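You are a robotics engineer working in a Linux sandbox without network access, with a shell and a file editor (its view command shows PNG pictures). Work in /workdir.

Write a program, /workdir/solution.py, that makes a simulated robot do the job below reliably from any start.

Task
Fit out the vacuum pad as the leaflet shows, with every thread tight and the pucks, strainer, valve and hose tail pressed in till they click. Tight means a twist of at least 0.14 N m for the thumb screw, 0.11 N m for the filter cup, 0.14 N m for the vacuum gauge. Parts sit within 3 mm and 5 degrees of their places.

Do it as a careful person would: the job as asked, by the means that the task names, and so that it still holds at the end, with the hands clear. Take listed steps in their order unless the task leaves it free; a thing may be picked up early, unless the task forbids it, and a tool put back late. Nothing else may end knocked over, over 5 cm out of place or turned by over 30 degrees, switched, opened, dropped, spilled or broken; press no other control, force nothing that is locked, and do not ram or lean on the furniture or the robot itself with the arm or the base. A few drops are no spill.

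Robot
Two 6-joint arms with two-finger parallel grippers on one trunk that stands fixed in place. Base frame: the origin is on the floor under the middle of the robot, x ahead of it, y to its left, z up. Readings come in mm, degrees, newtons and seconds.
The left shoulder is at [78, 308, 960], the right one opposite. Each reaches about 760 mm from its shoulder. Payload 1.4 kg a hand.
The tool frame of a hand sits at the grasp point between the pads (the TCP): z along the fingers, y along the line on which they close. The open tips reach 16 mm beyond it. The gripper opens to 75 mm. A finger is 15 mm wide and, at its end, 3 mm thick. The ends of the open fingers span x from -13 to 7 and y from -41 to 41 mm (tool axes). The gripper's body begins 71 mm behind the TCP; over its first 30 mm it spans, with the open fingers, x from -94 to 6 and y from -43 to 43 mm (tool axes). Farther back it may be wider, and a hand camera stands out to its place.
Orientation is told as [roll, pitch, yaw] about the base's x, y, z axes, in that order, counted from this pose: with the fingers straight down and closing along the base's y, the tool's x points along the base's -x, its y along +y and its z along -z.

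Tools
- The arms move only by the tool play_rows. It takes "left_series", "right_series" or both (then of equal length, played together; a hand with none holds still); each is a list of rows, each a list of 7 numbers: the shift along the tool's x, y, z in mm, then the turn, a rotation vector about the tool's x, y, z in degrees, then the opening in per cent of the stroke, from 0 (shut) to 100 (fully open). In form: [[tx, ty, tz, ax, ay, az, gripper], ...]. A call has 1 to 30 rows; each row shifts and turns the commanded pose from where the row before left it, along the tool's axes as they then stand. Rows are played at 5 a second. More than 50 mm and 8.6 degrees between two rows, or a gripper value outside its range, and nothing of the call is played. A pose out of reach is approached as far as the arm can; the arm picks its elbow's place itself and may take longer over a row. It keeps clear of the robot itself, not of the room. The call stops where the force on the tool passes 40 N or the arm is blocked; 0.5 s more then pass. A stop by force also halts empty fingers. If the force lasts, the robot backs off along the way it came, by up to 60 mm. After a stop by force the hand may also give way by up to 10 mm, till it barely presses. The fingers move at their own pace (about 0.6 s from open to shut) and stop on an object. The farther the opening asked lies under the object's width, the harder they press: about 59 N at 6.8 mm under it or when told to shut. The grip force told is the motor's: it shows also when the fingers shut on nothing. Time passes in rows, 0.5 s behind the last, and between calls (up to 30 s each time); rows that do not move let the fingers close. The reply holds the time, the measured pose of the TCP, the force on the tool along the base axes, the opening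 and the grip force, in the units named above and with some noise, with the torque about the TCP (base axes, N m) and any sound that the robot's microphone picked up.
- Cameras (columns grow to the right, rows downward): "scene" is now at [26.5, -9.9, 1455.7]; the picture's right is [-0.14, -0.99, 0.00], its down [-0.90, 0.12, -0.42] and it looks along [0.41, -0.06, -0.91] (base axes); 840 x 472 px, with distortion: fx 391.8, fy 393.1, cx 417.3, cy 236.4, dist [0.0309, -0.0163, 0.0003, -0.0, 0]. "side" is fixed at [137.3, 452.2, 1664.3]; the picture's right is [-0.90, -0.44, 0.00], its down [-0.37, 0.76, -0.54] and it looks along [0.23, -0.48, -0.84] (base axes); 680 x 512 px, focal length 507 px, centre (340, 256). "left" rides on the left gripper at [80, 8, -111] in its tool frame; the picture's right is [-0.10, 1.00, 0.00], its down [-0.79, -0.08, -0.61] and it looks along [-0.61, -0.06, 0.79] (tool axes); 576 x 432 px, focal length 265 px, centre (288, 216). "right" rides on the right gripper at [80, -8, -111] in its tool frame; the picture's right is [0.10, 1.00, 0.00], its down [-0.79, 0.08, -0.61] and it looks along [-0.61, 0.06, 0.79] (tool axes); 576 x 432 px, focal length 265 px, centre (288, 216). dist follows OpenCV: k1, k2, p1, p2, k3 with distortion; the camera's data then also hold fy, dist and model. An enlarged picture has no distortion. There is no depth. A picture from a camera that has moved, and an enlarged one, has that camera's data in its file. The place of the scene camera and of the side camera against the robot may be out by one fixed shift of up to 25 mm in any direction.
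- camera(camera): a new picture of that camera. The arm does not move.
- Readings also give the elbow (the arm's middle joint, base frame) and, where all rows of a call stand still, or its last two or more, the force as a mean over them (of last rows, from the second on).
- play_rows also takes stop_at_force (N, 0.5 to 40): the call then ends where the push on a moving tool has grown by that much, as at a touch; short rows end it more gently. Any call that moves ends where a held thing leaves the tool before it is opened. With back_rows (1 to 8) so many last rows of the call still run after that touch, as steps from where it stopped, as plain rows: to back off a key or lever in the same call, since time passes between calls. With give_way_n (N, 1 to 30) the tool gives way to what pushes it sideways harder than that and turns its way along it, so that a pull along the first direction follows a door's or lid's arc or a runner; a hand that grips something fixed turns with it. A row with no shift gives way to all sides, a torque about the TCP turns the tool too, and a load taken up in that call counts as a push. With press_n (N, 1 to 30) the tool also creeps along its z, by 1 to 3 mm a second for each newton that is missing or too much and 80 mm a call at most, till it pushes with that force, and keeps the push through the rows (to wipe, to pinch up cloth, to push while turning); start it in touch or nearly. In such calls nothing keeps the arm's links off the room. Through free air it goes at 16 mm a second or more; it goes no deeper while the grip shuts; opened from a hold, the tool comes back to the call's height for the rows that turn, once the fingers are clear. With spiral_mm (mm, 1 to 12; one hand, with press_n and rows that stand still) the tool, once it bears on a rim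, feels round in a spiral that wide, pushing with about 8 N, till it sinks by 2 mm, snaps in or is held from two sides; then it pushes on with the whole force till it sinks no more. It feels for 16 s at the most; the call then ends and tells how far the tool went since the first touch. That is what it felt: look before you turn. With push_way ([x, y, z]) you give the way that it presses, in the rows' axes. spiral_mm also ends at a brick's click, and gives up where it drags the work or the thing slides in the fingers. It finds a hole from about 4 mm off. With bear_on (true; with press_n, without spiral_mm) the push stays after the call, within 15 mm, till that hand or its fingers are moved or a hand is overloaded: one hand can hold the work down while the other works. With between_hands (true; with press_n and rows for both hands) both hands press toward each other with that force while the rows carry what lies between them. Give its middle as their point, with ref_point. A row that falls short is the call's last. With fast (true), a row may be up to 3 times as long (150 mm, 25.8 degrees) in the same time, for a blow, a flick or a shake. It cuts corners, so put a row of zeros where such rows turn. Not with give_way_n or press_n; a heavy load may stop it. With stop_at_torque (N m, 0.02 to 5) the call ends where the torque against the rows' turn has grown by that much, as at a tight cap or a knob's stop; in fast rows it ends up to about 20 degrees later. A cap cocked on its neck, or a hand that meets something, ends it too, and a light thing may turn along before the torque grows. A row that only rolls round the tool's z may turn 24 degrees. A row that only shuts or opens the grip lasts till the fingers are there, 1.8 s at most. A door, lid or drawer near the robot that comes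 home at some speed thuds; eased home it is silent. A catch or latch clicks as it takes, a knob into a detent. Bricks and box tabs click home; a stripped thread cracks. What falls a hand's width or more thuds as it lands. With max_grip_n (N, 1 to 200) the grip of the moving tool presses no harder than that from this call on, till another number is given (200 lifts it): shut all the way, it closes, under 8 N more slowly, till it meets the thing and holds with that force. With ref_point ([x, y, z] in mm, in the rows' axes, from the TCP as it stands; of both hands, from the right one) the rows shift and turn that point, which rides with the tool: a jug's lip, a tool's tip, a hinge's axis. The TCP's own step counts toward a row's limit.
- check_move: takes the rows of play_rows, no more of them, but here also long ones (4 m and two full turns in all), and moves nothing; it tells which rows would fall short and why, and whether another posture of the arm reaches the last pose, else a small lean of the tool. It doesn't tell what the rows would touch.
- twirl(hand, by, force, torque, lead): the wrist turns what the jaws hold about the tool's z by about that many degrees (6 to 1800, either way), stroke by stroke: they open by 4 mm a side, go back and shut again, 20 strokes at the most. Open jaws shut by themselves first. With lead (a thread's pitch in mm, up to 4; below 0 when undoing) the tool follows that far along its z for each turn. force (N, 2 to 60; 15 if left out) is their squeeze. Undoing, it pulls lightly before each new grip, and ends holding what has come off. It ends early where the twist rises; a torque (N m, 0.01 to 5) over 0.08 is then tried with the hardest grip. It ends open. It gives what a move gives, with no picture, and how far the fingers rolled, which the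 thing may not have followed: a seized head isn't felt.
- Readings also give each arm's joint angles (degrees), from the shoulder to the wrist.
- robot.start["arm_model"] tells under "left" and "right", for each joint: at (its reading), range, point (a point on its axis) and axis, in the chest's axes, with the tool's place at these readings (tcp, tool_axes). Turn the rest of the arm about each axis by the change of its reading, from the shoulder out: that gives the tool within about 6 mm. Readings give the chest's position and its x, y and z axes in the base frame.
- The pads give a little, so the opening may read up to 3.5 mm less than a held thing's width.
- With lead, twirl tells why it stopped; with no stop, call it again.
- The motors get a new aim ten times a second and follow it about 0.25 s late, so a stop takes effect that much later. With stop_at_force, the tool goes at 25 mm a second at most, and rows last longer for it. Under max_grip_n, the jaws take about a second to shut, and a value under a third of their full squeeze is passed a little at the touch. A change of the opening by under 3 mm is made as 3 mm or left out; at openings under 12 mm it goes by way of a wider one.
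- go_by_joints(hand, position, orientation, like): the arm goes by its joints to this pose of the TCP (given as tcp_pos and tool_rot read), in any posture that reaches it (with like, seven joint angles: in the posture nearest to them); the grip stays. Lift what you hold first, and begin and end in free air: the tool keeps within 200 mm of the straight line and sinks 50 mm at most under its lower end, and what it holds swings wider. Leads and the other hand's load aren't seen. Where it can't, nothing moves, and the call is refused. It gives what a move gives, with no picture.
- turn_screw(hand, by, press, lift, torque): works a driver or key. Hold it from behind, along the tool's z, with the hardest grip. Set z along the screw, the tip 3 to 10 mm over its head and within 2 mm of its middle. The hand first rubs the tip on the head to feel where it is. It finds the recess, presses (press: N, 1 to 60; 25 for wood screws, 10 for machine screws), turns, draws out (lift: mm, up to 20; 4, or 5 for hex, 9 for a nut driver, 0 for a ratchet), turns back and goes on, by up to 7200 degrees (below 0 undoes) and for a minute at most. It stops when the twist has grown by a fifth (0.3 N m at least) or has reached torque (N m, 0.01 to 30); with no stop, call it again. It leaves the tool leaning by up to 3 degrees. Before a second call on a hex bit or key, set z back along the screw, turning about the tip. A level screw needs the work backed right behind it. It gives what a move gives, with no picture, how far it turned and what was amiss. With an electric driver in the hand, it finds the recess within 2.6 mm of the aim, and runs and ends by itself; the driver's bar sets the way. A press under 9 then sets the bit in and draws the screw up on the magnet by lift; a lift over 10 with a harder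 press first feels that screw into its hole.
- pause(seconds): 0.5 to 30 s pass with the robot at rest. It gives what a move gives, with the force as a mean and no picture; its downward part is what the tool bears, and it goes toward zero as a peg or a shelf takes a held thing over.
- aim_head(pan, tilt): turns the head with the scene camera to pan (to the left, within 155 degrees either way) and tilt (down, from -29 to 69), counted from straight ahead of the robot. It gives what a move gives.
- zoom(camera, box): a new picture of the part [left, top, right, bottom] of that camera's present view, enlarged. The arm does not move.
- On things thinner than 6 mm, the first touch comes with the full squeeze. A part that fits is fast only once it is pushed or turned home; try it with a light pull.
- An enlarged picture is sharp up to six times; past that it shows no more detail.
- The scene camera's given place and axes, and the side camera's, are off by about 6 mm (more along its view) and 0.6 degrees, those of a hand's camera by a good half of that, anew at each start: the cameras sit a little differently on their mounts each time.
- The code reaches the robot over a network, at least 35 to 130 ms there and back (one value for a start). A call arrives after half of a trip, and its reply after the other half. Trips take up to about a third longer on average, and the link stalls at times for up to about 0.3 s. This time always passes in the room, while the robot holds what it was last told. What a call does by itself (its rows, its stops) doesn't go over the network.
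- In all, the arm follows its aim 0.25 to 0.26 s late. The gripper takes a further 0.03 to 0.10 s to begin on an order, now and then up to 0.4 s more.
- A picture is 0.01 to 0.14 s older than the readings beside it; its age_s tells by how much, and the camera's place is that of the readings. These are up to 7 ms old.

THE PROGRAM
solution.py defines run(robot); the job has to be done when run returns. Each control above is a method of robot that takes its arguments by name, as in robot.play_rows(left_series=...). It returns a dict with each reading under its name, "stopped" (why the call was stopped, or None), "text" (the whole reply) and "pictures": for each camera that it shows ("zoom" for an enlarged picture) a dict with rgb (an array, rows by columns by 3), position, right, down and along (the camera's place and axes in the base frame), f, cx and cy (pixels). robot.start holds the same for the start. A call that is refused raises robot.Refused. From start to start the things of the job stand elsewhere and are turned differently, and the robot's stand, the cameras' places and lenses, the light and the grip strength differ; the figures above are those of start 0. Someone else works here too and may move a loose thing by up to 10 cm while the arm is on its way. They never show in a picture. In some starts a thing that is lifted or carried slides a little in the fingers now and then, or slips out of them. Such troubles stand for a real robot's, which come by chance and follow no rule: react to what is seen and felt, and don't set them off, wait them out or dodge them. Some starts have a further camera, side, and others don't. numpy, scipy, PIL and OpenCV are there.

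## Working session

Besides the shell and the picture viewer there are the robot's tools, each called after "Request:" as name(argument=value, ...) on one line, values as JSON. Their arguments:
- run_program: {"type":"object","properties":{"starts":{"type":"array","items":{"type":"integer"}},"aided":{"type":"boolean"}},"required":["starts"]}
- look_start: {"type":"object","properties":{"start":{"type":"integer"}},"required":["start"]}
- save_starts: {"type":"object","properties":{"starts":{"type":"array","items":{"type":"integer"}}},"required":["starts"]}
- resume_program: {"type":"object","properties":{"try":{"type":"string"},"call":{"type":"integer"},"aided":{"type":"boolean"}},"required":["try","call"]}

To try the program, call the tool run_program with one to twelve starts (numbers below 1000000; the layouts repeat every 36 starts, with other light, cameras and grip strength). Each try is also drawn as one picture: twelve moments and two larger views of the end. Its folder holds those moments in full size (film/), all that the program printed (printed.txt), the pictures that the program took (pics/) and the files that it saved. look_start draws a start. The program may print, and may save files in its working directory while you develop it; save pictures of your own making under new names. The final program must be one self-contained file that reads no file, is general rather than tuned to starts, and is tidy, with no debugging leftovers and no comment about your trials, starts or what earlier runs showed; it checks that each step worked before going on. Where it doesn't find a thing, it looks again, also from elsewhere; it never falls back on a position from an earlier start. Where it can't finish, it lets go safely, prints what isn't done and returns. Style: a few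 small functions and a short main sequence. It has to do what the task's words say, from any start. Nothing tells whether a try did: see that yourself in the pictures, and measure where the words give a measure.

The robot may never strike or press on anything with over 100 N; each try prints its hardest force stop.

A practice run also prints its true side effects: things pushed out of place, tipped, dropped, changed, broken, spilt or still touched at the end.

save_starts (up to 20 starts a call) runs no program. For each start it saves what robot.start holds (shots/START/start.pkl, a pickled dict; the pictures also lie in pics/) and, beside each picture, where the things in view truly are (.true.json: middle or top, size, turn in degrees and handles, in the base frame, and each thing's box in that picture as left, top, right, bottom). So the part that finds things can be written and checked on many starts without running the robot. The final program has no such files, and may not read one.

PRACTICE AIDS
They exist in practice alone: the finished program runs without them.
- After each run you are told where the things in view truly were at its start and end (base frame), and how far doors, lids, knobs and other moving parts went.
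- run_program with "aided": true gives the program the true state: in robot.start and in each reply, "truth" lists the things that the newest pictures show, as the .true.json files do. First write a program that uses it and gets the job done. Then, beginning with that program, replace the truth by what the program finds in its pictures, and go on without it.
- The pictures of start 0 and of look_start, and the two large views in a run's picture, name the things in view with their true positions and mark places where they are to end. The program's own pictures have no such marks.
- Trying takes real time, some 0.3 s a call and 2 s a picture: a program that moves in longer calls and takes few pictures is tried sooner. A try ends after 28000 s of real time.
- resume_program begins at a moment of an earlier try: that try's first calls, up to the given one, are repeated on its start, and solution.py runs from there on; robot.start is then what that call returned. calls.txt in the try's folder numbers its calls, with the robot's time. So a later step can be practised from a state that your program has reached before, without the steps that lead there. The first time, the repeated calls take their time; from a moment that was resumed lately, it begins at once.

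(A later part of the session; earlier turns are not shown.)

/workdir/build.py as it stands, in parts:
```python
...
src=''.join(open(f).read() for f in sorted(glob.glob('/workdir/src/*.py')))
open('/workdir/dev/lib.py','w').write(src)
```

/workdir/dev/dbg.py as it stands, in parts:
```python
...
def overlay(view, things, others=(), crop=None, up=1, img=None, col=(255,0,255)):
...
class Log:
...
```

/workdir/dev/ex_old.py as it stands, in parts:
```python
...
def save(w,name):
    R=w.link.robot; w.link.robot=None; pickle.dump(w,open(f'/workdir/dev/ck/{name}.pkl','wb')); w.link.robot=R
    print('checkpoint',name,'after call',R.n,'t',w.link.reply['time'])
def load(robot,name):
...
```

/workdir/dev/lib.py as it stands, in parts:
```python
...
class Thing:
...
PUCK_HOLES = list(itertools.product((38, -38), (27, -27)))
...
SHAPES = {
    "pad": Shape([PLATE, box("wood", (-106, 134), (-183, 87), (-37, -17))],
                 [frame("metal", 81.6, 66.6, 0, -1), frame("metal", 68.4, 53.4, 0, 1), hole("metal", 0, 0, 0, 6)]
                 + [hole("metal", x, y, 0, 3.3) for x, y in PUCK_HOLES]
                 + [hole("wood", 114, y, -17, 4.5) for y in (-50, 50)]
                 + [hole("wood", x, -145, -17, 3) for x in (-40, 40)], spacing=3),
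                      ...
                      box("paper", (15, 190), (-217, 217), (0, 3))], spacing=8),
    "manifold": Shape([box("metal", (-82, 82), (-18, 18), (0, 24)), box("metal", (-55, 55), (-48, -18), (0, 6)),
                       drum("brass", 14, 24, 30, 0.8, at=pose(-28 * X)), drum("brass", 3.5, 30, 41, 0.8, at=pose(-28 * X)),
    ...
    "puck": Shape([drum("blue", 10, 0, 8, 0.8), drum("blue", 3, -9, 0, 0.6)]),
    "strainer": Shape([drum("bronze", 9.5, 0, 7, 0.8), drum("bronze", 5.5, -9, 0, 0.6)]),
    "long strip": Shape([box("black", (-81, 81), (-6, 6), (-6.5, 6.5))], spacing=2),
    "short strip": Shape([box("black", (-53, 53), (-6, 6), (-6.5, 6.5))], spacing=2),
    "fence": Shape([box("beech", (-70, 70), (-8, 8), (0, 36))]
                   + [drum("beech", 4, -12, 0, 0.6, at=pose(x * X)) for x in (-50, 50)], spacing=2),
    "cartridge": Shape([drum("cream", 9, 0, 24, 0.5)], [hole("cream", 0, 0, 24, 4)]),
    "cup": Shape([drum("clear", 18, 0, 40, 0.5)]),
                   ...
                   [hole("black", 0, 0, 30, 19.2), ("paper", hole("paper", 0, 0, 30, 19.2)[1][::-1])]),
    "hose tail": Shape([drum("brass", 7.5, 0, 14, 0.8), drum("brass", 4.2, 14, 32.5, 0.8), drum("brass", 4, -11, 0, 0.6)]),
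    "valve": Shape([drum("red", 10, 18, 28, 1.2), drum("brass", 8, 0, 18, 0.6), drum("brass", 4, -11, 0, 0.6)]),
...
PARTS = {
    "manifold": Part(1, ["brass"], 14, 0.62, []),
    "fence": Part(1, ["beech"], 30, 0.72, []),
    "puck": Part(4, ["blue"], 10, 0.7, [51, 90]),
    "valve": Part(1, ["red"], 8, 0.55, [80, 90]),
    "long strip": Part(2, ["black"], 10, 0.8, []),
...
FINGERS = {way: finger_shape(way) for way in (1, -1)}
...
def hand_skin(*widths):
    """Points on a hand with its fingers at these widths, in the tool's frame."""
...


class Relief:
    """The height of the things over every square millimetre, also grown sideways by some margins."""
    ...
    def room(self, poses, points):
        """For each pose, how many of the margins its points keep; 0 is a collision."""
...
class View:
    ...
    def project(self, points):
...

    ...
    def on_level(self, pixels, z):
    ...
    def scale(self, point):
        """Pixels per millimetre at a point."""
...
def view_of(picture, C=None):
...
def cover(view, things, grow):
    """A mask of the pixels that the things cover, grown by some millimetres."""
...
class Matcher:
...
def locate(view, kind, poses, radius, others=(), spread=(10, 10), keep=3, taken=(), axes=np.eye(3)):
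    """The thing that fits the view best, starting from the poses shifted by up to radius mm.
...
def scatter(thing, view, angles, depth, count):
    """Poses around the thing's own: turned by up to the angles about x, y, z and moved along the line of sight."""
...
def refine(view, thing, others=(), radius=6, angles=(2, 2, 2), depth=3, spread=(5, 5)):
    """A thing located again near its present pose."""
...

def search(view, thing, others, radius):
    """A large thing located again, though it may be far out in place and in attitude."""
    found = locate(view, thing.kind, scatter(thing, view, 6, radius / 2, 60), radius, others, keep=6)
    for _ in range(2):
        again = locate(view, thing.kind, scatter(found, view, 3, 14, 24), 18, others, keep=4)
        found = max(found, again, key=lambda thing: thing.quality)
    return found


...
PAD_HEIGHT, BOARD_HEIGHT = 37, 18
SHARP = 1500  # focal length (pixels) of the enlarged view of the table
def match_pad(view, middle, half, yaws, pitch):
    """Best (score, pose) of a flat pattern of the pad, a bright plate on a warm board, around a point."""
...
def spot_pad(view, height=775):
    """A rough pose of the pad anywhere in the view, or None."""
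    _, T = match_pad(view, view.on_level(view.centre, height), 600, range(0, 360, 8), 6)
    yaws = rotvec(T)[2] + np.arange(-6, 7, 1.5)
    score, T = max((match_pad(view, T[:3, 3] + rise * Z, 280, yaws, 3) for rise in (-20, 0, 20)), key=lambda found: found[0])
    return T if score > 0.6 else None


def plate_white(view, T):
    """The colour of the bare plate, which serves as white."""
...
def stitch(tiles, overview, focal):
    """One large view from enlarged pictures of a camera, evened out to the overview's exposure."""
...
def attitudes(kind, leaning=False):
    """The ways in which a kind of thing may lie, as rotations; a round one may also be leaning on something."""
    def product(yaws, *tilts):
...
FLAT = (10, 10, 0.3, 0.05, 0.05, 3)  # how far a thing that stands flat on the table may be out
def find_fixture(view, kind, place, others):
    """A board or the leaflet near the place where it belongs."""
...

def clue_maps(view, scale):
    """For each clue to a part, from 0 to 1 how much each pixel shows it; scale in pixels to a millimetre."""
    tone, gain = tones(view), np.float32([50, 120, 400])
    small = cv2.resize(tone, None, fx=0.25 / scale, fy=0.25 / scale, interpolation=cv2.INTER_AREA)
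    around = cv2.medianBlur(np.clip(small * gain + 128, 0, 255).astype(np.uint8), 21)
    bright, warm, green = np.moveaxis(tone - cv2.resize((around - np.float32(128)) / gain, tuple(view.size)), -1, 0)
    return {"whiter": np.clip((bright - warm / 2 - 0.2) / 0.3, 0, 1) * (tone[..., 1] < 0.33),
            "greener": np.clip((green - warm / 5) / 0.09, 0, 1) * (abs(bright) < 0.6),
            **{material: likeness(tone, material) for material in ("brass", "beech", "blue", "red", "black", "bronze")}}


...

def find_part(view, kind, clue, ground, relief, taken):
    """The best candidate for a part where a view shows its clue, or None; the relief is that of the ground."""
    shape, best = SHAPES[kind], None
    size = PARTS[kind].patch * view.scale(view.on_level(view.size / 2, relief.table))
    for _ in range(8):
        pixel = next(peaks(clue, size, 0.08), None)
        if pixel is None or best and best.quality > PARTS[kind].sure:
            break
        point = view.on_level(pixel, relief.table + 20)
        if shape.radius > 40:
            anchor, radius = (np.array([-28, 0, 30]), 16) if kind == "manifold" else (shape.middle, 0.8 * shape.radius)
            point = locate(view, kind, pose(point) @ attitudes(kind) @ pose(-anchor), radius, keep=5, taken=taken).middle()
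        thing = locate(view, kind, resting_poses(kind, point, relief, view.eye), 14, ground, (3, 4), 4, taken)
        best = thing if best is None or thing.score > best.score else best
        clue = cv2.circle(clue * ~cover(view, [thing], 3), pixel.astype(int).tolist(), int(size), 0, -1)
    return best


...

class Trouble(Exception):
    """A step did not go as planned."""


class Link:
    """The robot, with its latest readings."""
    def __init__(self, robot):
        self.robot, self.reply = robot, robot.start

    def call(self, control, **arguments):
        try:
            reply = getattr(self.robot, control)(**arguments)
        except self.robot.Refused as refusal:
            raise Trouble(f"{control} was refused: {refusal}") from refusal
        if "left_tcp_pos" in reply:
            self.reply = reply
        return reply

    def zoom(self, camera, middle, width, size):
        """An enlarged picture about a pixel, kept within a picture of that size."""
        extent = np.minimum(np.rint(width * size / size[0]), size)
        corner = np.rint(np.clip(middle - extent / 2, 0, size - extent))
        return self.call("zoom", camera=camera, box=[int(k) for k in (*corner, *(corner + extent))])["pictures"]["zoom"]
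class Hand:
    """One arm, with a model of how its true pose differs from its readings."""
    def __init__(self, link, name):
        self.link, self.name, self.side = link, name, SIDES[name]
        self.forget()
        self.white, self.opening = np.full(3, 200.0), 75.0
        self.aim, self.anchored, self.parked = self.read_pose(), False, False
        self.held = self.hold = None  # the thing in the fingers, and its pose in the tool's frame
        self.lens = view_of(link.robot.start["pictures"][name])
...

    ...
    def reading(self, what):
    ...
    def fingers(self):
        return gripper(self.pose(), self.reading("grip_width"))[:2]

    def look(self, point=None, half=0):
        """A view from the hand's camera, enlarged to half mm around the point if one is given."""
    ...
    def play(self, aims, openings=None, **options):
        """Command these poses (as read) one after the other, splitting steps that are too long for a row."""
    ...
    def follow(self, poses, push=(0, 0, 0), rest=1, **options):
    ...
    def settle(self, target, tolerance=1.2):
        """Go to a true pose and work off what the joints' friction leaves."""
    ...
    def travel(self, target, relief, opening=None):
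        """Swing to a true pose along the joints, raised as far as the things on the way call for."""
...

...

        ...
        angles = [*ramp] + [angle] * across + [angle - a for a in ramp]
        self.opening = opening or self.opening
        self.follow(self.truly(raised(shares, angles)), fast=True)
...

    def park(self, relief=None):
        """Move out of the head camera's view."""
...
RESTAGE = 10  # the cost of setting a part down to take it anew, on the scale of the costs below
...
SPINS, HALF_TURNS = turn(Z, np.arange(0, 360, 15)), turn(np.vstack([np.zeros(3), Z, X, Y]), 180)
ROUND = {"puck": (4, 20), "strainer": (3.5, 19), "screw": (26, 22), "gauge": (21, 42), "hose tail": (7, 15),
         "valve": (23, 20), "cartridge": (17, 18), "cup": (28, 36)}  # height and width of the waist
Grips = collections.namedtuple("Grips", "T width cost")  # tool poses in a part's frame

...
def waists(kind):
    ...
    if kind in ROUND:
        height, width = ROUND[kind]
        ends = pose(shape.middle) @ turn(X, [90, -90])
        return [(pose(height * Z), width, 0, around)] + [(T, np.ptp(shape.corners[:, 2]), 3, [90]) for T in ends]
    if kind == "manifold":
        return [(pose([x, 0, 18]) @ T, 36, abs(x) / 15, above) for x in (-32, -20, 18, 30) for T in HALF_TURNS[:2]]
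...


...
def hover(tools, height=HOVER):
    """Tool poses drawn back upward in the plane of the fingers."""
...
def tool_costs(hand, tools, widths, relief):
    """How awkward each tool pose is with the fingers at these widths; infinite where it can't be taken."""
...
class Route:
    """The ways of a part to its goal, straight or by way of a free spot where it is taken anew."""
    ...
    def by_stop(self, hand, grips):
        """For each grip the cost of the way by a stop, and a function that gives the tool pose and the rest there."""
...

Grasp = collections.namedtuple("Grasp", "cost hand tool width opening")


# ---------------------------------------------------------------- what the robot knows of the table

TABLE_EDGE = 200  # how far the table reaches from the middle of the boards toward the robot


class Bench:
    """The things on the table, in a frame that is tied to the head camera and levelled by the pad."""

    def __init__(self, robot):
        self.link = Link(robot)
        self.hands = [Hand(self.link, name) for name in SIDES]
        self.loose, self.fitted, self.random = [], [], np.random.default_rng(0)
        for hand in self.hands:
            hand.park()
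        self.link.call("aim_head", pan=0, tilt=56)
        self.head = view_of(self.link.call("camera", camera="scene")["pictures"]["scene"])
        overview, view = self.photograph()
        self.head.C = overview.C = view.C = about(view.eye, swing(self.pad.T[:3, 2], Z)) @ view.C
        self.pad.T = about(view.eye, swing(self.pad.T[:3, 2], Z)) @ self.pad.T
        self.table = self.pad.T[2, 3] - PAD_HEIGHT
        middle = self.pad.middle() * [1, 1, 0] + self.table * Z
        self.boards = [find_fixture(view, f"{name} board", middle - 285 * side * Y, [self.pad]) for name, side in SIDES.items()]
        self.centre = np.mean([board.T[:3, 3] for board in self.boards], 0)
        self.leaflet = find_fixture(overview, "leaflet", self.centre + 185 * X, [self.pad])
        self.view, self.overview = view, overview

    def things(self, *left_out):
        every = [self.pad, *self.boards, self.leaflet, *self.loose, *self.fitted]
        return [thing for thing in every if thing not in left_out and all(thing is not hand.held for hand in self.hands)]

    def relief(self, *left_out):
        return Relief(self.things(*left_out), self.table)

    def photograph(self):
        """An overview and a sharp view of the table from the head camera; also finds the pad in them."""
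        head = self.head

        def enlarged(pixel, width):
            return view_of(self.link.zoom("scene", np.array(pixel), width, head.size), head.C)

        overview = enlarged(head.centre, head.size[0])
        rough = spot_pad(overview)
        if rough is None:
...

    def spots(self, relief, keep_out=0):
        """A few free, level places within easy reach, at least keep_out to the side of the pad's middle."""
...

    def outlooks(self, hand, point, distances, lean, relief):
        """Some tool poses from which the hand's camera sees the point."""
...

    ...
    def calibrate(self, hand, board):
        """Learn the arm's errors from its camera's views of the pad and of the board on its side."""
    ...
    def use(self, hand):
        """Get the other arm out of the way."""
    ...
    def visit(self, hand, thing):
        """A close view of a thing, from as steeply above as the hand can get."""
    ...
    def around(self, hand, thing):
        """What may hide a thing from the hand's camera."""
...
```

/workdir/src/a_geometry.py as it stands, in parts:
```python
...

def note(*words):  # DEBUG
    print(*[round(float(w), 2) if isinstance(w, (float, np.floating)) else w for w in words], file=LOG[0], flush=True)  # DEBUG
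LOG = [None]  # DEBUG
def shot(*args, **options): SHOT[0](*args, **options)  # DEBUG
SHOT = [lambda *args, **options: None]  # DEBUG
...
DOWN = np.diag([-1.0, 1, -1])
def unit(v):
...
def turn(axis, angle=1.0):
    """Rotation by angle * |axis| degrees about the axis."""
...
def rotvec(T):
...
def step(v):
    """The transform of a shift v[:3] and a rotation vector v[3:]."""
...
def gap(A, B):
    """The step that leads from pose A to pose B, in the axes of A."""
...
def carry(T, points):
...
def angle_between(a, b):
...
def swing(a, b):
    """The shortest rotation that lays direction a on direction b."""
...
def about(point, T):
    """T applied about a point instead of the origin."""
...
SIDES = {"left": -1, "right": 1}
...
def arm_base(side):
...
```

```bash
cd /workdir && python3 - <<'E'
def sub(f,a,b,n=1):
    s=open(f).read(); assert s.count(a)>=1,(f,a); open(f,'w').write(s.replace(a,b,n))
f='src/f_plan.py'
sub(f,'''ROUND = {"puck": (4, 20), "strainer": (3.5, 19), "screw": (26, 22), "gauge": (21, 42), "hose tail": (7, 15),
         "valve": (23, 20), "cartridge": (17, 18), "cup": (28, 36)}  # height and width of the waist
''','''ROUND = {  # heights and widths at which the fingers may close on the round parts, the best first
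    "puck": [(4, 20), (-6, 6)], "strainer": [(3.5, 19), (-6, 11)], "screw": [(26, 22), (8, 13)], "gauge": [(21, 42)],
    "hose tail": [(7, 15), (25, 8.4)], "valve": [(23, 20), (8, 16)], "cartridge": [(17, 18)], "cup": [(28, 36)],
}
Grasp = collections.namedtuple("Grasp", "cost hand tool width opening")
''')
sub(f,'''

Grasp = collections.namedtuple("Grasp", "cost hand tool width opening")


''','''

''')
sub(f,'''        height, width = ROUND[kind]
        ends = pose(shape.middle) @ turn(X, [90, -90])
        return [(pose(height * Z), width, 0, around)] + [(T, np.ptp(shape.corners[:, 2]), 3, [90]) for T in ends]
''','''        return ([(pose(height * Z), width, rank, around) for rank, (height, width) in enumerate(ROUND[kind])]
                + [(T, np.ptp(shape.corners[:, 2]), 5, [90]) for T in pose(shape.middle) @ turn(X, [90, -90])])
''')
f='src/e_arm.py'
sub(f,'''        self.robot, self.reply = robot, robot.start
''','''        self.robot, self.reply, self.clicks = robot, robot.start, 0
''')
sub(f,'''            self.reply = reply
        return reply
''','''            self.reply = reply
            self.clicks += "snap" in reply["text"]
            for line in reply["text"].split("\\n"):  # DEBUG
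                if "heard" in line: note("   <<", line)  # DEBUG
        return reply
''')
f='src/g_bench.py'
s=open(f).read()
i=s.index('TABLE_EDGE = 200'); j=s.index('    def spots')
s=s[:i]+'''TABLE_EDGE = 200  # how far the table reaches from the middle of the boards toward the robot


class Bench:
    """The things on the table, in a frame that is tied to the head camera and levelled by the pad."""

    def __init__(self, robot):
        self.link, self.random = Link(robot), np.random.default_rng(0)
        self.hands = [Hand(self.link, name) for name in SIDES]
        self.pad, self.loose, self.fitted, self.doubted = None, [], [], []

    def open(self):
        """Find the pad, the boards and the leaflet."""
        for hand in self.hands:
            hand.park()
        self.link.call("aim_head", pan=0, tilt=56)
        self.head = view_of(self.link.call("camera", camera="scene")["pictures"]["scene"])
        overview, view = self.photograph()
        levelling = about(view.eye, swing(self.pad.T[:3, 2], Z))
        self.head.C = overview.C = view.C = levelling @ view.C
        self.pad.T = levelling @ self.pad.T
        self.table = self.pad.T[2, 3] - PAD_HEIGHT
        middle = self.pad.middle() * [1, 1, 0] + self.table * Z
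        self.boards = [find_fixture(view, f"{name} board", middle - 285 * side * Y, [self.pad]) for name, side in SIDES.items()]
        self.homes = [board.T for board in self.boards]
        self.centre = np.mean(self.homes, 0)[:3, 3]
        self.leaflet = find_fixture(overview, "leaflet", self.centre + 185 * X, [self.pad])
        self.view, self.overview = view, overview  # DEBUG

    def things(self, *left_out):
        every = [self.pad, *self.boards, self.leaflet, *self.loose, *self.fitted]
        return [thing for thing in every if thing not in left_out and all(thing is not hand.held for hand in self.hands)]

    def relief(self, *left_out):
        return Relief(self.things(*left_out), self.table)

    def host(self, kind):
        return next(thing for thing in [self.pad, *self.fitted] if thing.kind == kind)

    def move_work(self, move):
        """Move the pad with all that is fitted to it."""
        for thing in self.pad, *self.fitted:
            thing.T = move @ thing.T

    def photograph(self):
        """An overview and a sharp view of the table from the head camera; also finds the pad in them."""
        head = self.head

        def enlarged(pixel, width):
            return view_of(self.link.zoom("scene", np.array(pixel), width, head.size), head.C)

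        overview = enlarged(head.centre, head.size[0])
        if self.pad is None:
            self.pad = Thing("pad", spot_pad(overview))
            self.corners = head.project(self.pad.middle() + list(itertools.product((-260, 400), (-560, 560), [-18])))
        low, high = np.maximum(self.corners.min(0), 0), np.minimum(self.corners.max(0), head.size)
        extent = head.size * head.focal / SHARP
        counts = np.ceil((high - low - 8) / (extent - 8)).astype(int)
        middles = itertools.product(*map(np.linspace, low + extent / 2, high - extent / 2, counts))
        view = stitch([enlarged(middle, extent[0]) for middle in middles], overview, SHARP)
        view.white = overview.white = plate_white(view, self.pad.T)
        if hasattr(self, "table"):
            pad = follow_flat(view, self.pad, self.fitted)
        else:
            pad = refine(view, self.pad, (), 14, (0.5, 0.5, 2), 16, (10, 1))
            pad = refine(view, pad, (), 4, (0.2, 0.2, 0.5), 4, (10, 1))
        self.move_work(pad.T @ inv(self.pad.T))
        return overview, view

    def survey(self):
        """Bring the places of all things up to date with the head camera."""
        for hand in self.hands:
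            hand.park(self.relief())
        _, view = self.photograph()
        for board in self.boards:
            board.T = follow_flat(view, board, [self.pad]).T
        ground, known, self.loose = [self.pad, *self.boards, *self.fitted], self.loose, []
        for thing in known:
            seen = locate(view, thing.kind, thing.T[None], 6, ground, (2, 2), 1, self.loose)
            if seen.quality > PARTS[thing.kind].sure - 0.06:
                self.loose.append(thing if norm(seen.middle() - thing.middle()) < 4 else seen)
        self.find_parts(view)
        self.view = view  # DEBUG
        shot("survey", view, self.things(self.leaflet))  # DEBUG

    def find_parts(self, view):
        """Look in a view for the parts that are neither fitted nor known to lie somewhere."""
        ground = [self.pad, *self.boards]
        relief = Relief(ground + self.fitted, self.table)
        points = view.on_level(np.mgrid[:view.size[0], :view.size[1]].T, self.table + 5) - self.centre
        free = (points[..., 0] > 5 - TABLE_EDGE) & (points[..., 0] < 330) & (abs(points[..., 1]) < 560)
        free &= ~cover(view, [self.leaflet], 5) & (cv2.erode(view.rgb.max(2), np.ones((9, 9))) > 0)
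        maps = clue_maps(view, view.scale(self.centre))
        maps["whiter"] *= ~cover(view, [Thing("plate", self.pad.T)], 2)
        for kind, part in PARTS.items():
            for _ in range(part.count - sum(thing.kind == kind for thing in self.loose + self.fitted)):
                taken = self.loose + self.fitted
                clue = sum(maps[name] for name in part.clues) * (free & ~cover(view, taken, 2))
                thing = find_part(view, kind, clue, ground, relief, taken, [other for other in self.doubted if other.kind == kind])
                if thing:
                    self.loose.append(thing)
                    note("found", kind, thing.quality, thing.middle() - self.table * Z, angle_between(thing.T[:3, 2], Z))  # DEBUG

'''+s[j:]
s=s.rstrip('\n')+'''

    def confirm(self, thing, seen):
        """Take over the pose in which a loose part was seen, or give the part up as lost."""
        note(" seen", thing.kind, seen.quality, seen.middle() - thing.middle(), angle_between(seen.T[:3, 2], Z))  # DEBUG
        if seen.quality < PARTS[thing.kind].sure - 0.15:
            self.loose.remove(thing)
            self.doubted.append(thing)
            raise Trouble(f"the {thing.kind} is not where it was")
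        thing.T = seen.T

    def inspect(self, hand, thing):
        """Make out from close by how a loose part lies."""
        view, shape = self.visit(hand, thing), thing.shape
        others = self.around(hand, thing)
        if shape.radius > 40:
            seen = search(view, thing, others, 20, 10)
        else:
            poses = np.vstack([pose(thing.middle()) @ attitudes(thing.kind, True) @ pose(-shape.middle), thing.T[None]])
            poses = (pose(np.outer([-6, 6], unit(thing.middle() - view.eye)))[:, None] @ poses).reshape(-1, 4, 4)
            seen = refine(view, locate(view, thing.kind, poses, 20, others, keep=6), others, 3, 8, 8, (8, 6))
        shot("inspect", view, [seen], thing=thing, others=others, head=self.view)  # DEBUG
        self.confirm(thing, seen)

    def sight_held(self, hand, view):
        """Correct where the held part sits in the fingers, between which it may have turned or slid."""
        held, tool = hand.held, hand.pose()
        poses = tool @ about(12 * Z, turn(Y, [0, 5, -5, 10, -10, 17, -17, 25, -25])) @ hand.hold
        seen = locate(view, held.kind, poses, 4, hand.fingers(), (1.5, 0.6, 1.5, 1, 5, 1), 2, axes=tool[:3, :3])
        note(" held", seen.quality, gap(hand.hold, inv(tool) @ seen.T))  # DEBUG
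        if seen.quality > 0.4:
            held.T, hand.hold = seen.T, inv(tool) @ seen.T

    def sight_work(self, hand, kind, point, half=80):
        """A view of a point of the work, in which its pad or manifold and any held part are located again."""
        view, host = hand.look(point, half), self.host(kind)
        others = hand.fingers() + [thing for thing in (*self.fitted, hand.held) if thing and thing is not host]
        seen = refine(view, host, others, 9, (0, 0, 0.8), 0, (3, 3, 1.5, 0.3, 0.3, 0.7))
        note(" work", kind, seen.quality, gap(host.T, seen.T))  # DEBUG
        if seen.quality < 0.5:
            shot("lost work", view, [seen])  # DEBUG
            raise Trouble(f"the {kind} is not where it was")
        self.move_work(seen.T @ inv(host.T))
        if hand.held:
            self.sight_held(hand, view)
            shot("aim", view, [host, hand.held], others=others)  # DEBUG
        return view


'''
open(f,'w').write(s)
f='src/d_survey.py'
sub(f,'''    """A rough pose of the pad anywhere in the view, or None."""''','''    """A rough pose of the pad anywhere in the view."""''')
sub(f,'''    score, T = max((match_pad(view, T[:3, 3] + rise * Z, 280, yaws, 3) for rise in (-20, 0, 20)), key=lambda found: found[0])
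    return T if score > 0.6 else None''','''    score, T = max((match_pad(view, T[:3, 3] + rise * Z, 280, yaws, 3) for rise in (-20, 0, 20)), key=lambda found: found[0])
    if score < 0.6:
        raise Trouble("the pad is not to be seen")
    return T''')
sub(f,'''def clue_maps''','''def follow_flat(view, thing, others):
    """The pad or a board located again; it may have been slid over the table."""
    near = refine(view, thing, others, 8, (0, 0, 1), 0, FLAT)
    far = refine(view, thing, others, 45 if near.quality > 0.55 else 110, (0, 0, 12), 0, FLAT)
    return max(near, refine(view, far, others, 8, (0, 0, 1), 0, FLAT), key=lambda seen: seen.score)


def clue_maps''')
sub(f,"def find_part(view, kind, clue, ground, relief, taken):","def find_part(view, kind, clue, ground, relief, taken, doubted):")
sub(f,'''        best = thing if best is None or thing.score > best.score else best
''','''        doubts = sum(norm(other.middle() - thing.middle()) < 15 for other in doubted)
        thing.quality *= 0.85 ** doubts
        best = thing if best is None or thing.quality > best.quality else best
''')
f='src/c_vision.py'
sub(f,'''def search(view, thing, others, radius):
    """A large thing located again, though it may be far out in place and in attitude."""
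    found = locate(view, thing.kind, scatter(thing, view, 6, radius / 2, 60), radius, others, keep=6)''','''def search(view, thing, others, radius, angle=6):
    """A large thing located again, though it may be far out in place and in attitude."""
    found = locate(view, thing.kind, scatter(thing, view, angle, radius / 2, 60), radius, others, keep=6)''')
s=open('src/e_arm.py').read(); t='''class Trouble(Exception):
    """A step did not go as planned."""


'''
open('src/e_arm.py','w').write(s.replace(t,''))
sub('src/a_geometry.py','def note(*words)',t.join(['\n','def note(*words)']))
E
cat > src/h_skills.py <<'E'
# ---------------------------------------------------------------- taking and laying down

SQUEEZE = {"cup": 24, "cartridge": 30}  # newtons; all else takes the full grip


def one_grip(hand):
    """The grip that a hand has on its part."""
    return Grips(inv(hand.hold)[None], np.array([hand.width]), np.zeros(1))


def take(bench, thing, route):
    """Pick up a loose part in a way that suits its route; returns the hand."""
    grasp = route.grasp(thing, bench.relief(thing), bench.random)
    bench.inspect(grasp.hand if grasp else bench.nearest_hand(thing.middle()), thing)
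    for _ in range(4):
        grasp = route.grasp(thing, bench.relief(thing), bench.random)
        if not grasp:
            raise Trouble(f"no way to take the {thing.kind}")
        hand, before = grasp.hand, thing.T
        note("take", thing.kind, hand.name, grasp.cost, "tilt", angle_between(grasp.tool[:3, 2], -Z), grasp.width, grasp.opening)  # DEBUG
        bench.use(hand)
        hand.travel(hover(grasp.tool), bench.relief(), min(grasp.opening, 75))
        view = hand.look(thing.middle(), thing.shape.radius + 15)
        seen = refine(view, thing, bench.around(hand, thing), 8, 3, 3, (2.5, 4))
        shot("hover", view, [seen])  # DEBUG
        bench.confirm(thing, seen)
        tool = thing.T @ inv(before) @ grasp.tool
        if np.isfinite(tool_costs(hand, tool[None], (grasp.width, grasp.opening), bench.relief(thing))[0]):
            break
        tool = pose(thing.T[:3, 3] - before[:3, 3] + 0.5 * Z) @ grasp.tool
        if np.isfinite(tool_costs(hand, tool[None], (grasp.width, grasp.opening), bench.relief(thing))[0]):
            break
    hand.line(hover(tool, 14))
    hand.settle(tool)
    missed = gap(tool, hand.pose())
    width = hand.grip(0, SQUEEZE.get(thing.kind, 200)) if norm(missed[:3]) < 4 else 0
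    note(" grip", width, missed)  # DEBUG
    if not -4 < width - grasp.width < 2:
        hand.grip(min(grasp.opening, 75))
        hand.line(hover(tool))
        raise Trouble(f"the fingers missed the {thing.kind}")
    hand.held, hand.width = thing, grasp.width
    hand.hold = inv(tool @ step(missed * [1, 0, 1, 0, 1, 0])) @ thing.T
    hand.line(hover(hand.pose()), 12)
    bench.sight_held(hand, hand.look(thing.middle(), thing.shape.radius + 10))
    return hand


def let_go(hand):
    """Open the fingers a little and draw back."""
    here, thing = hand.pose(), hand.held
    hand.follow([here], rest=0)
    hand.held = None
    hand.grip(hand.width + 8)
    hand.line(hover(here, 12), 8, rest=0)
    hand.line(hover(here))
    return thing


def set_down(bench, hand, route):
    """Lay the held part on the spot from which its route goes on best."""
    costs, stop = route.by_stop(hand, one_grip(hand))
    if not np.isfinite(costs[0]):
        raise Trouble(f"no place to lay the {hand.held.kind} down")
    tool, rest = stop(0)
    note("set down", costs[0], tool[:3, 3], "tilt", angle_between(tool[:3, 2], -Z), angle_between((tool @ hand.hold)[:3, 2], Z))  # DEBUG
    hand.travel(hover(tool), route.relief)
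    hand.line(hover(tool, 8))
    hand.settle(tool)
    let_go(hand).T = rest


def fetch(bench, kind, goal):
    """Get a part into a hand such that the hand can bring it to the goal; returns the hand."""
    for _ in range(5):
        things = [thing for thing in bench.loose if thing.kind == kind]
        if not things:
            raise Trouble(f"no {kind} is to be seen")
        if len(things) > 1:
            route = bench.route(kind, goal)
            grasps = [route.grasp(thing, bench.relief(thing), bench.random) for thing in things]
            things = [things[np.argmin([grasp.cost if grasp else np.inf for grasp in grasps])]]
        route = bench.route(kind, goal, things[0])
        hand = take(bench, things[0], route)
        straight = route.straight(hand, one_grip(hand))[0][0]
        if straight < RESTAGE + 10 or straight < route.by_stop(hand, one_grip(hand))[0][0] + 3:
            return hand
        set_down(bench, hand, route)
    raise Trouble(f"no fitting grip on the {kind}")


# ---------------------------------------------------------------- fitting parts

class Seat:
    """Where a part belongs on its host, the heights at which it meets an opening, and how it is put and made fast."""

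    def __init__(self, kind, host, place, entries, put, fasten, yaw=0):
        self.kind, self.host, self.T = kind, host, pose(place) @ turn(Z, yaw)
        self.entries, self.put, self.fasten = entries, put, fasten
        self.thing, self.done = None, False

    def pose(self, bench):
        return bench.host(self.host).T @ self.T

    def goal(self, bench):
        """The pose as far down as the fingers have to bring the part."""
        return self.pose(bench) @ pose(Z * (4 if self.entries else 2))


def arrive(bench, hand, seat, start):
    """Carry the held part to a start pose (in the seat's frame) and take aim there.

    Returns a function that gives the tool pose for any such pose, and one that tells the part's present one."""
    costs, tool = bench.route(seat.kind, seat.goal(bench)).straight(hand, one_grip(hand))
    if not np.isfinite(costs[0]):
        raise Trouble(f"no way to bring the {seat.kind} to its seat")
    spin = inv(seat.goal(bench)) @ tool(0) @ hand.hold

    def tool_at(T):
        return seat.pose(bench) @ T @ spin @ inv(hand.hold)

    note("arrive", seat.kind, costs[0], "tilt", angle_between(tool(0)[:3, 2], -Z))  # DEBUG
    hand.travel(pose(22 * Z) @ tool_at(start), bench.relief())
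    hand.line(tool_at(start))
    bench.sight_work(hand, seat.host, seat.pose(bench)[:3, 3], max(80, hand.held.shape.radius + 20))
    return tool_at, lambda: gap(seat.pose(bench), hand.pose() @ hand.hold @ inv(spin))


def peck_in(bench, hand, seat):
    """Dip the part onto its opening, each time a little elsewhere, until it sinks in."""
    tool_at, offset = arrive(bench, hand, seat, pose((seat.entries[0] + 9) * Z))
    for entry in seat.entries:
        drift = np.zeros(3)
        for n in range(28):
            if n % 7 == 6:
                hand.line(tool_at(pose((entry + 4) * Z)))
                bench.sight_work(hand, seat.host, seat.pose(bench)[:3, 3])
            aim = carry(turn(Z, 137.5 * n), 0.45 * np.sqrt(n) * X)
            twist = turn(Z, np.sin(2.1 * n) * min(1, n / 6) * (seat.kind == "fence"))
            heights = entry + np.array([4, 4, 1, -2, -5])[:, None]
            hand.follow(tool_at(pose(aim - drift + heights * Z) @ twist))
            landed = offset()
            note("  peck", entry, aim[:2], landed, hand.reading("ft_force")[2])  # DEBUG
            if landed[2] < entry - 3:
                break
            drift[:2] += 0.4 * (landed[:2] - aim[:2]).clip(-2, 2)
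        else:
            raise Trouble(f"the {seat.kind} does not find its hole")
    hand.line(pose(-2 * Z) @ hand.pose(), push=-2 * Z)


def slide_in(bench, hand, seat):
    """Set the manifold on the pad's board and slide its nipple into the plate."""
    tool_at, offset = arrive(bench, hand, seat, pose([0, -18, 14]))
    inward = seat.pose(bench)[:3, 1]
    for n in range(10):
        aside = 0.7 * (n // 2) * (-1) ** (n // 2)
        hand.settle(tool_at(pose([aside, -15, 1])))
        hand.line(tool_at(pose([aside, -15, 0])), push=-1.5 * Z)
        hand.line(tool_at(pose([aside, 0, 0])), 2, push=1.5 * inward - 1.5 * Z, rest=2)
        note("  slide", offset())  # DEBUG
        if offset()[1] > -8:
            hand.line(tool_at(pose(Y)), 2, push=4.5 * inward - 1.5 * Z, rest=3)
            note("  slide", offset())  # DEBUG
            return
    raise Trouble("the manifold's nipple does not find its hole")


def lay_in(bench, hand, seat):
    """Dip a corner of the strip into the groove, slide it against the walls at the seat's +x and +y, and lay it flat."""
    corner = SHAPES[seat.kind].corners.max(0) * [1, 1, -1]

    def tipped(x, y, z, roll, pitch):
        return pose([x, y, z]) @ about(corner, turn(Y, pitch) @ turn(X, -roll))

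    tool_at, offset = arrive(bench, hand, seat, tipped(-4, -3, 20, 12, 2.5))
    along, across = seat.pose(bench)[:3, :2].T
    for _ in range(4):
        hand.settle(tool_at(tipped(-4, -3, 8, 12, 2.5)))
        hand.line(tool_at(tipped(-4, -3, 2, 12, 2.5)), 2)
        note("  in", offset())  # DEBUG
        hand.line(tool_at(tipped(1, -3, 2, 12, 2.5)), 1.5, push=1.5 * along, rest=2)
        note("  end", offset())  # DEBUG
        hand.follow([tool_at(tipped(1, -3, 2, 12, pitch)) for pitch in (2, 1.5, 1, 0.5, 0)], 1.5 * along - Z)
        hand.line(tool_at(tipped(0.5, 1, 2, 12, 0)), 1.5, push=0.7 * along + 1.5 * across - Z, rest=2)
        note("  wall", offset())  # DEBUG
        hand.follow([tool_at(tipped(0.5, 1, 2 - k / 4, 12 - 1.5 * k, 0)) for k in range(9)], 1.5 * across - 2 * Z, rest=2)
        hand.line(tool_at(pose(0.5 * Y)), push=-5 * Z, rest=2)
        note("  laid", offset())  # DEBUG
        if offset()[2] < 2.5:
            return
        hand.line(tool_at(tipped(-4, -3, 20, 12, 2.5)), 8)
        bench.sight_work(hand, seat.host, seat.pose(bench)[:3, 3], 100)
    raise Trouble(f"the {seat.kind} does not go into the groove")


def measure(bench, hand, seat):
    """Look at the part on a seat; returns how far it is off (mm, degrees), with its spin left out if it is round."""
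    thing = seat.thing
    view = bench.sight_work(hand, seat.host, thing.middle(), max(70, thing.shape.radius + 20))
    others = bench.around(hand, thing)
    poses = seat.pose(bench) @ pose(np.outer([0, 3, 6, 10], Z))
    seen = locate(view, seat.kind, np.vstack([poses, thing.T[None]]), 7, others, (2, 3))
    seen = refine(view, seen, others, 2, 2, 2, (1.5, 2))
    off = gap(seat.pose(bench), seen.T)
    if seat.kind in ROUND:
        off[3:] = rotvec(swing(Z, (inv(seat.pose(bench)) @ seen.T)[:3, 2]))
    note("measure", seat.kind, seen.quality, off)  # DEBUG
    shot("measure", view, [seen], others=others, crop=(thing.middle(), thing.shape.radius + 20))  # DEBUG
    thing.T = seen.T
    if seen.quality < PARTS[seat.kind].sure - 0.2 or norm(off[:2]) > 3.5 or off[2] > (seat.entries or [5])[-1] - 1.5:
        bench.fitted.remove(thing)
        bench.loose.append(thing)
        seat.thing = None
        raise Trouble(f"the {seat.kind} is not on its seat")
    return off


def fingertip(bench, points, relief, slant=30):
    """The best hand and tool poses to have the shut fingertips at these points, in one attitude; or None."""
    leans = turn(np.array(list(itertools.product(range(-slant, slant + 1, 10), repeat=2))) @ [X, Y])
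    attitude = (leans[:, None] @ SPINS).reshape(-1, 4, 4) @ pose(axes=DOWN)
    tips = carry(attitude, np.array([[6, 3, 16], [6, -3, 16], [-6, 3, 16], [-6, -3, 16]]))
    weights = np.exp(-tips[..., 2:] + tips[..., 2:].min(1, keepdims=True))
    lowest = (tips * weights).sum(1) / weights.sum(1) * [1, 1, 0] + tips[..., 2:].min(1) * Z
    tools = pose(np.array(points)[:, None] - lowest) @ attitude
    costs = np.array([sum(tool_costs(hand, pose(2 * Z) @ row, [0], relief) for row in tools) for hand in bench.hands])
    costs += 6 * np.array([[hand.parked] for hand in bench.hands]) + bench.random.uniform(0, 0.5, costs.shape)
    which, best = np.unravel_index(costs.argmin(), costs.shape)
    if not np.isfinite(costs.min()):
        raise Trouble("no way to get the fingertips there")
    return bench.hands[which], tools[:, best]


def poke(bench, seat, spot, force):
    """Press on a spot of the seated part (in its frame) with the fingertips, up to the force or to a click."""
    hand, (tool,) = fingertip(bench, [carry(seat.thing.T, spot)], bench.relief(seat.thing))
    tool, clicks = inv(bench.pad.T) @ tool, bench.link.clicks
    bench.use(hand)
    hand.travel(pose(30 * Z) @ bench.pad.T @ tool, bench.relief(), 0)
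    bench.sight_work(hand, seat.host, seat.thing.middle())
    hand.settle(pose(4 * Z) @ bench.pad.T @ tool)
    hand.line(bench.pad.T @ tool, 2, push=-3 * Z)
    for push in np.linspace(0, force, int(force / 5) + 1)[1:]:
        hand.follow([pose(-Z) @ bench.pad.T @ tool], -push * Z, rest=2)
        note("  poke", push, hand.reading("ft_force"), gap(bench.pad.T @ tool, hand.pose())[:3])  # DEBUG
        if bench.link.clicks > clicks:
            break
    hand.follow([bench.pad.T @ tool], rest=0)
    hand.line(pose(30 * Z) @ bench.pad.T @ tool)
    hand.grip(50)
    return hand


def is_home(off):
    return norm(off[:3]) < 2.6 and norm(off[3:]) < 4


def click_home(bench, hand, seat):
    for _ in range(3):
        if bench.link.clicks > seat.clicks:
            break
        hand = poke(bench, seat, seat.thing.shape.corners[:, 2].max() * Z, 33)
    return is_home(measure(bench, hand, seat)) and bench.link.clicks > seat.clicks


def press_home(bench, hand, seat):
    reach, _, top = seat.thing.shape.corners.max(0)
    for x in (0,) if seat.kind in ROUND else (-0.6 * reach, 0.6 * reach):
        hand = poke(bench, seat, np.array([x, 0, top]), 20)
    return is_home(measure(bench, hand, seat))


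def rest_home(bench, hand, seat):
    return is_home(measure(bench, hand, seat))


SLIP_GRIP = {"screw": 45, "gauge": 24, "cup": 24}  # newtons, at which the fingers slip before the thread suffers


def turning_range(bench, seat):
    """The hand that can turn a seated part the farthest in one stroke, and its tool poses for that stroke."""
    (height, width), best = ROUND[seat.kind][0], (0, None, None)
    relief, top = bench.relief(seat.thing), seat.thing.shape.corners[:, 2].max()
    tools = seat.pose(bench) @ turn(Z, np.arange(0, -720, -10)) @ pose((top - 9 + 16) * Z, DOWN)
    for hand in bench.hands:
        q, margin = hand.reach(tools)
        fine = (margin > 3) & (hand.reach(hover(tools, 30))[1] > 1) & (relief.room(tools, hand_skin(width, width + 8)) > 1)
        for first in range(36):
            count = np.argmin(np.append(fine[first:first + 21], False))
            score = count + margin[first:first + count + 1].min().clip(0, 20) / 10 - 3 * hand.parked
            if count > 3 and score > best[0]:
                best = score, hand, tools[first:first + count]
    if best[1] is None:
        raise Trouble(f"no room to turn the {seat.kind}")
    return best[1:]


def screw_home(bench, hand, seat):
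    """Turn the part in stroke by stroke until the twist rises, then draw it tight."""
    hand, tools = turning_range(bench, seat)
    width, before = ROUND[seat.kind][0][1], bench.pad.T
    bench.use(hand)
    hand.travel(hover(tools[0], 30), bench.relief(), width + 9)
    rise = measure(bench, hand, seat)[2]
    tools = pose(rise / 2 * Z) @ bench.pad.T @ inv(before) @ tools
    hand.settle(tools[0])
    note("strokes", hand.name, len(tools))  # DEBUG

    def stroke(poses, force, torque):
        reached = norm(gap(hand.pose(), tools)[:, 3:], axis=1).argmin()
        hand.play([hand.aim], [width + 9])
        hand.follow(np.vstack([tools[reached::-2], tools[:1]]), fast=True)
        hand.grip(0, force)
        reply = hand.follow(poses, -2.5 * Z, rest=0, fast=True, stop_at_torque=torque)
        note("  stroke", reply["time"], hand.reading("grip_width"), gap(tools[0], hand.pose()), hand.reading("ft_torque")[2], reply["stopped"] or "")  # DEBUG
        return reply["stopped"]

    for _ in range(3400 // (10 * len(tools))):
        if stroke(tools[::2], 15, 0.12):
            break
    fine = about(seat.pose(bench)[:3, 3], turn(Z, -np.arange(1, min(10 * len(tools) - 10, 90), 3))) @ tools[0]
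    tight = any(stroke(fine, SLIP_GRIP[seat.kind], 0.22) for _ in range(4))
    twist = hand.reading("ft_torque")[2]
    hand.width = width
    let_go(hand)
    return is_home(measure(bench, hand, seat)) and tight


def draw_near(bench):
    """Pull the pad by its rim toward the robot, as far as the table's edge allows, so that the arms reach all of it."""
    corners = carry(bench.pad.T, bench.pad.shape.corners)
    pull = min(bench.pad.T[0, 3] - 360, corners[:, 0].min() - (bench.centre[0] - TABLE_EDGE - 45))
    if pull < 20:
        return
    rims = bench.pad.T @ pose([[-85.5, -25, 0], [85.5, -25, 0], [7, -70.7, 0], [7, 70.7, 0]]) @ turn(Z, [90, 90, 0, 0])
    tools = rims[rims[:, 0, 3].argmin()] @ HALF_TURNS[:2, None] @ turn(Y, np.arange(-20, 21, 10)) @ pose(12.5 * Z, DOWN)
    tools, relief = tools.reshape(-1, 4, 4), bench.relief()
    costs = np.array([tool_costs(hand, pose(8 * Z) @ tools, [17], relief) for hand in bench.hands])
    which, best = np.unravel_index(costs.argmin(), costs.shape)
    hand, grip = bench.hands[which], inv(bench.pad.T) @ tools[best]
    bench.use(hand)
    hand.travel(hover(tools[best], 25), relief, 17)
    bench.sight_work(hand, "pad", tools[best][:3, 3], 100)
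    hand.settle(hover(bench.pad.T @ grip, 7))
    hand.line(bench.pad.T @ grip, 2, push=-2 * Z)
    width, here = hand.grip(0, 40), hand.pose()
    if width > 4:
        hand.line(pose(-pull * X) @ here, 6, push=-10 * X)
    note("drag", pull, width, hand.pose()[:3, 3] - here[:3, 3])  # DEBUG
    bench.move_work(pose((hand.pose()[:3, 3] - here[:3, 3]) * [1, 1, 0]))
    hand.width = 9
    let_go(hand)


E
cat > src/i_main.py <<'E'
# ---------------------------------------------------------------- the job

def leaflet_steps():
    return [
        Seat("manifold", "pad", (0, -109, -17), [], slide_in, rest_home),
        *(Seat("screw", "pad", (x, -145, -11), [14, 8], peck_in, screw_home) for x in (40, -40)),
        *(Seat("puck", "pad", (x, y, 0), [9], peck_in, click_home) for x, y in PUCK_HOLES),
        Seat("strainer", "pad", (0, 0, 0), [9], peck_in, click_home),
        Seat("long strip", "pad", (0, -60, 1.5), [], lay_in, rest_home, yaw=180),
        Seat("short strip", "pad", (75, 0, 1.5), [], lay_in, rest_home, yaw=-90),
        Seat("short strip", "pad", (-75, 0, 1.5), [], lay_in, rest_home, yaw=-90),
        Seat("long strip", "pad", (0, 60, 1.5), [], lay_in, rest_home, yaw=180),
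        Seat("fence", "pad", (114, 0, -17), [12], peck_in, press_home, yaw=90),
        Seat("cartridge", "manifold", (-28, 0, 30), [11], peck_in, press_home),
        Seat("cup", "manifold", (-28, 0, 24), [30, 6], peck_in, screw_home),
        Seat("gauge", "manifold", (22, 0, 24), [11], peck_in, screw_home),
        Seat("hose tail", "manifold", (-67, 0, 24), [11], peck_in, click_home),
        Seat("valve", "manifold", (66.5, 0, 24), [11], peck_in, click_home),
    ]


def fit_part(bench, seat):
    """Bring a part onto its seat, unless it is there already, and make it fast."""
    if seat.thing is None:
        hand = fetch(bench, seat.kind, seat.goal(bench))
        seat.clicks = bench.link.clicks
        seat.put(bench, hand, seat)
        seat.thing = let_go(hand)
        bench.loose.remove(seat.thing)
        bench.fitted.append(seat.thing)
    else:
        hand = bench.nearest_hand(seat.thing.middle())
        bench.visit(hand, seat.thing)
    if seat.fasten is not rest_home:
        measure(bench, hand, seat)
    seat.done = seat.fasten(bench, hand, seat)
    if not seat.done:
        raise Trouble(f"the {seat.kind} is not fast yet")


def prepare(bench):
    """Clear the pad's way and draw it near."""
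    pad = bench.pad.middle()
    for thing in list(bench.loose):
        points = carry(thing.T, thing.shape.corners)
        if pad[0] > 394 and (abs(points[:, 1] - pad[1]) < 140)[points[:, 0] < pad[0] + 100].any():
            route = bench.route(thing.kind, None, thing, keep_out=200)
            set_down(bench, take(bench, thing, route), route)
    draw_near(bench)


def recover(bench):
    """Lay down what a hand still holds, get the hands clear and look at the table anew."""
    for hand in bench.hands:
        if not hand.parked:
            if hand.held and abs(hand.reading("grip_width") - hand.width) < 4:
                hand.line(hover(hand.pose()), 12)
                set_down(bench, hand, bench.route(hand.held.kind, None, keep_out=200))
            else:
                hand.width = min(hand.reading("grip_width"), 60)
                let_go(hand)
    bench.survey()


def persist(bench, action, *arguments, tries=4):
    """Do something, recovering and trying again after trouble; returns whether it got done."""
    for attempt in range(tries):
        try:
            if attempt or bench.upset:
                recover(bench)
            bench.upset = False
            action(bench, *arguments)
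            return True
        except Trouble as trouble:
            bench.upset = True
            note("TROUBLE", trouble, bench.link.reply["time"])  # DEBUG
    return False


E
python3 - <<'E'
def sub(f,a,b,n=1):
    s=open(f).read(); assert s.count(a)>=1,(f,a); open(f,'w').write(s.replace(a,b,n))
f='/workdir/src/g_bench.py'
sub(f,'''    def outlooks(''','''    def route(self, kind, goal, *left_out, keep_out=0):
        relief = self.relief(*left_out)
        return Route(self.hands, kind, goal, relief, self.spots(relief, keep_out))

    def nearest_hand(self, point):
        return min(self.hands, key=lambda hand: norm(point - arm_base(hand.side)))

    def outlooks(''')
sub(f,'''self.doubted = None, [], [], []
''','''self.doubted = None, [], [], []
        self.upset = False  # whether a step has failed since the table was last surveyed
''')
f='/workdir/src/e_arm.py'
sub(f,'''self.held = self.hold = None  # the thing in the fingers, and its pose in the tool's frame''','''self.held = self.hold = self.width = None  # the thing in the fingers, its pose in the tool's frame, its width''')
sub(f,"self.opening = opening or self.opening","self.opening = self.opening if opening is None else opening")
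E
cat > dev/ex.py <<'E'
import sys,time,os,traceback,copy; sys.path.insert(0,'/workdir/dev')
import lib
from lib import *
from dbg import *
np.set_printoptions(precision=1,suppress=True,linewidth=200)
def start_no(): return int(os.getcwd().split('start')[-1].split('_')[0])
NS=[0]
def slim(v):
    v=copy.copy(v); v.rgb=v.rgb.astype(np.float16); return v
def _shot(label,view,things,others=(),crop=None,thing=None,head=None):
    NS[0]+=1; os.makedirs('sh',exist_ok=True); name='sh/%03d_%s'%(NS[0],label.replace(' ','_')); note('   #%d'%NS[0],label)
    cv2.imwrite(name+'.jpg',overlay(view,things,others,crop=crop,up=1 if crop is None else 400)[...,::-1])
    if label!='survey': pickle.dump(dict(view=slim(view),things=[(t.kind,t.T) for t in things],others=[(t.kind,t.T,[k for k in FINGERS if FINGERS[k] is t.shape]) for t in others],thing=thing and (thing.kind,thing.T)),open(name+'.pkl','wb'))
def load_shot(f):
    d=pickle.load(open(f,'rb')); v=d['view']; v.rgb=v.rgb.astype(np.float32)
    return v,[Thing(*t) for t in d['things']],[Thing(k,T,FINGERS[w[0]] if w else None) for k,T,w in d['others']],d['thing'] and Thing(*d['thing'])
def safe(f):
    def run(robot):
        LOG[0]=open('log.txt','w'); SHOT[0]=_shot; t0=time.process_time()
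        try: f(Log(robot,False))
        except Exception as e:
            m=('ERR',repr(e),[(x.lineno,x.name) for x in traceback.extract_tb(e.__traceback__)[1:]]); print(*m); note(*m)
        print('cpu',round(time.process_time()-t0))
    return run
def dump(b,path):
    R=b.link.robot; b.link.robot=None; vs=b.view,b.overview; b.view,b.overview=map(slim,vs)
    pickle.dump(b,open(path,'wb')); b.link.robot=R; b.view,b.overview=vs
    if R: note('checkpoint',path,'call',R.n)
def undump(path,robot=None):
    b=pickle.load(open(path,'rb'))
    for v in b.view,b.overview: v.rgb=v.rgb.astype(np.float32)
    for t in b.things(): t.shape=SHAPES[t.kind]
    b.__dict__.setdefault('doubted',[]); b.link.robot=robot
    if robot and 'left_tcp_pos' in robot.start: b.link.reply=robot.start
    return b
def begin(robot):
    b=Bench(robot); b.open(); b.find_parts(b.view); shot('survey',b.view,b.things(b.leaflet))
    for h,bd in zip(b.hands,b.boards): b.calibrate(h,bd)
    return b
def jobs(b,which=None,tries=3,stop=False):
    if not hasattr(b,'seats'): b.seats=leaflet_steps()
    for k,seat in enumerate(b.seats):
        if seat.done or which is not None and k not in which: continue
        t=b.link.reply['time']; note('=====',k,seat.kind,t); ok=persist(b,fit_part,seat,tries=tries); print(k,seat.kind[:5],'ok' if ok else 'FAIL',round(b.link.reply['time']-t),end='; ')
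        if not ok and (stop or k==0): return
E
cat > solution.py <<'E'
import sys; sys.path.insert(0,'/workdir/dev')
from ex import *
@safe
def run(robot):
    b=begin(robot); dump(b,f'/workdir/dev/ck/c{start_no()}.pkl')
    print(persist(b,prepare)); b.survey(); jobs(b,range(5),2)
E
python3 build.py && python3 -c "import sys; sys.path.insert(0,'dev'); import ex"
```

```text
(no output)
```

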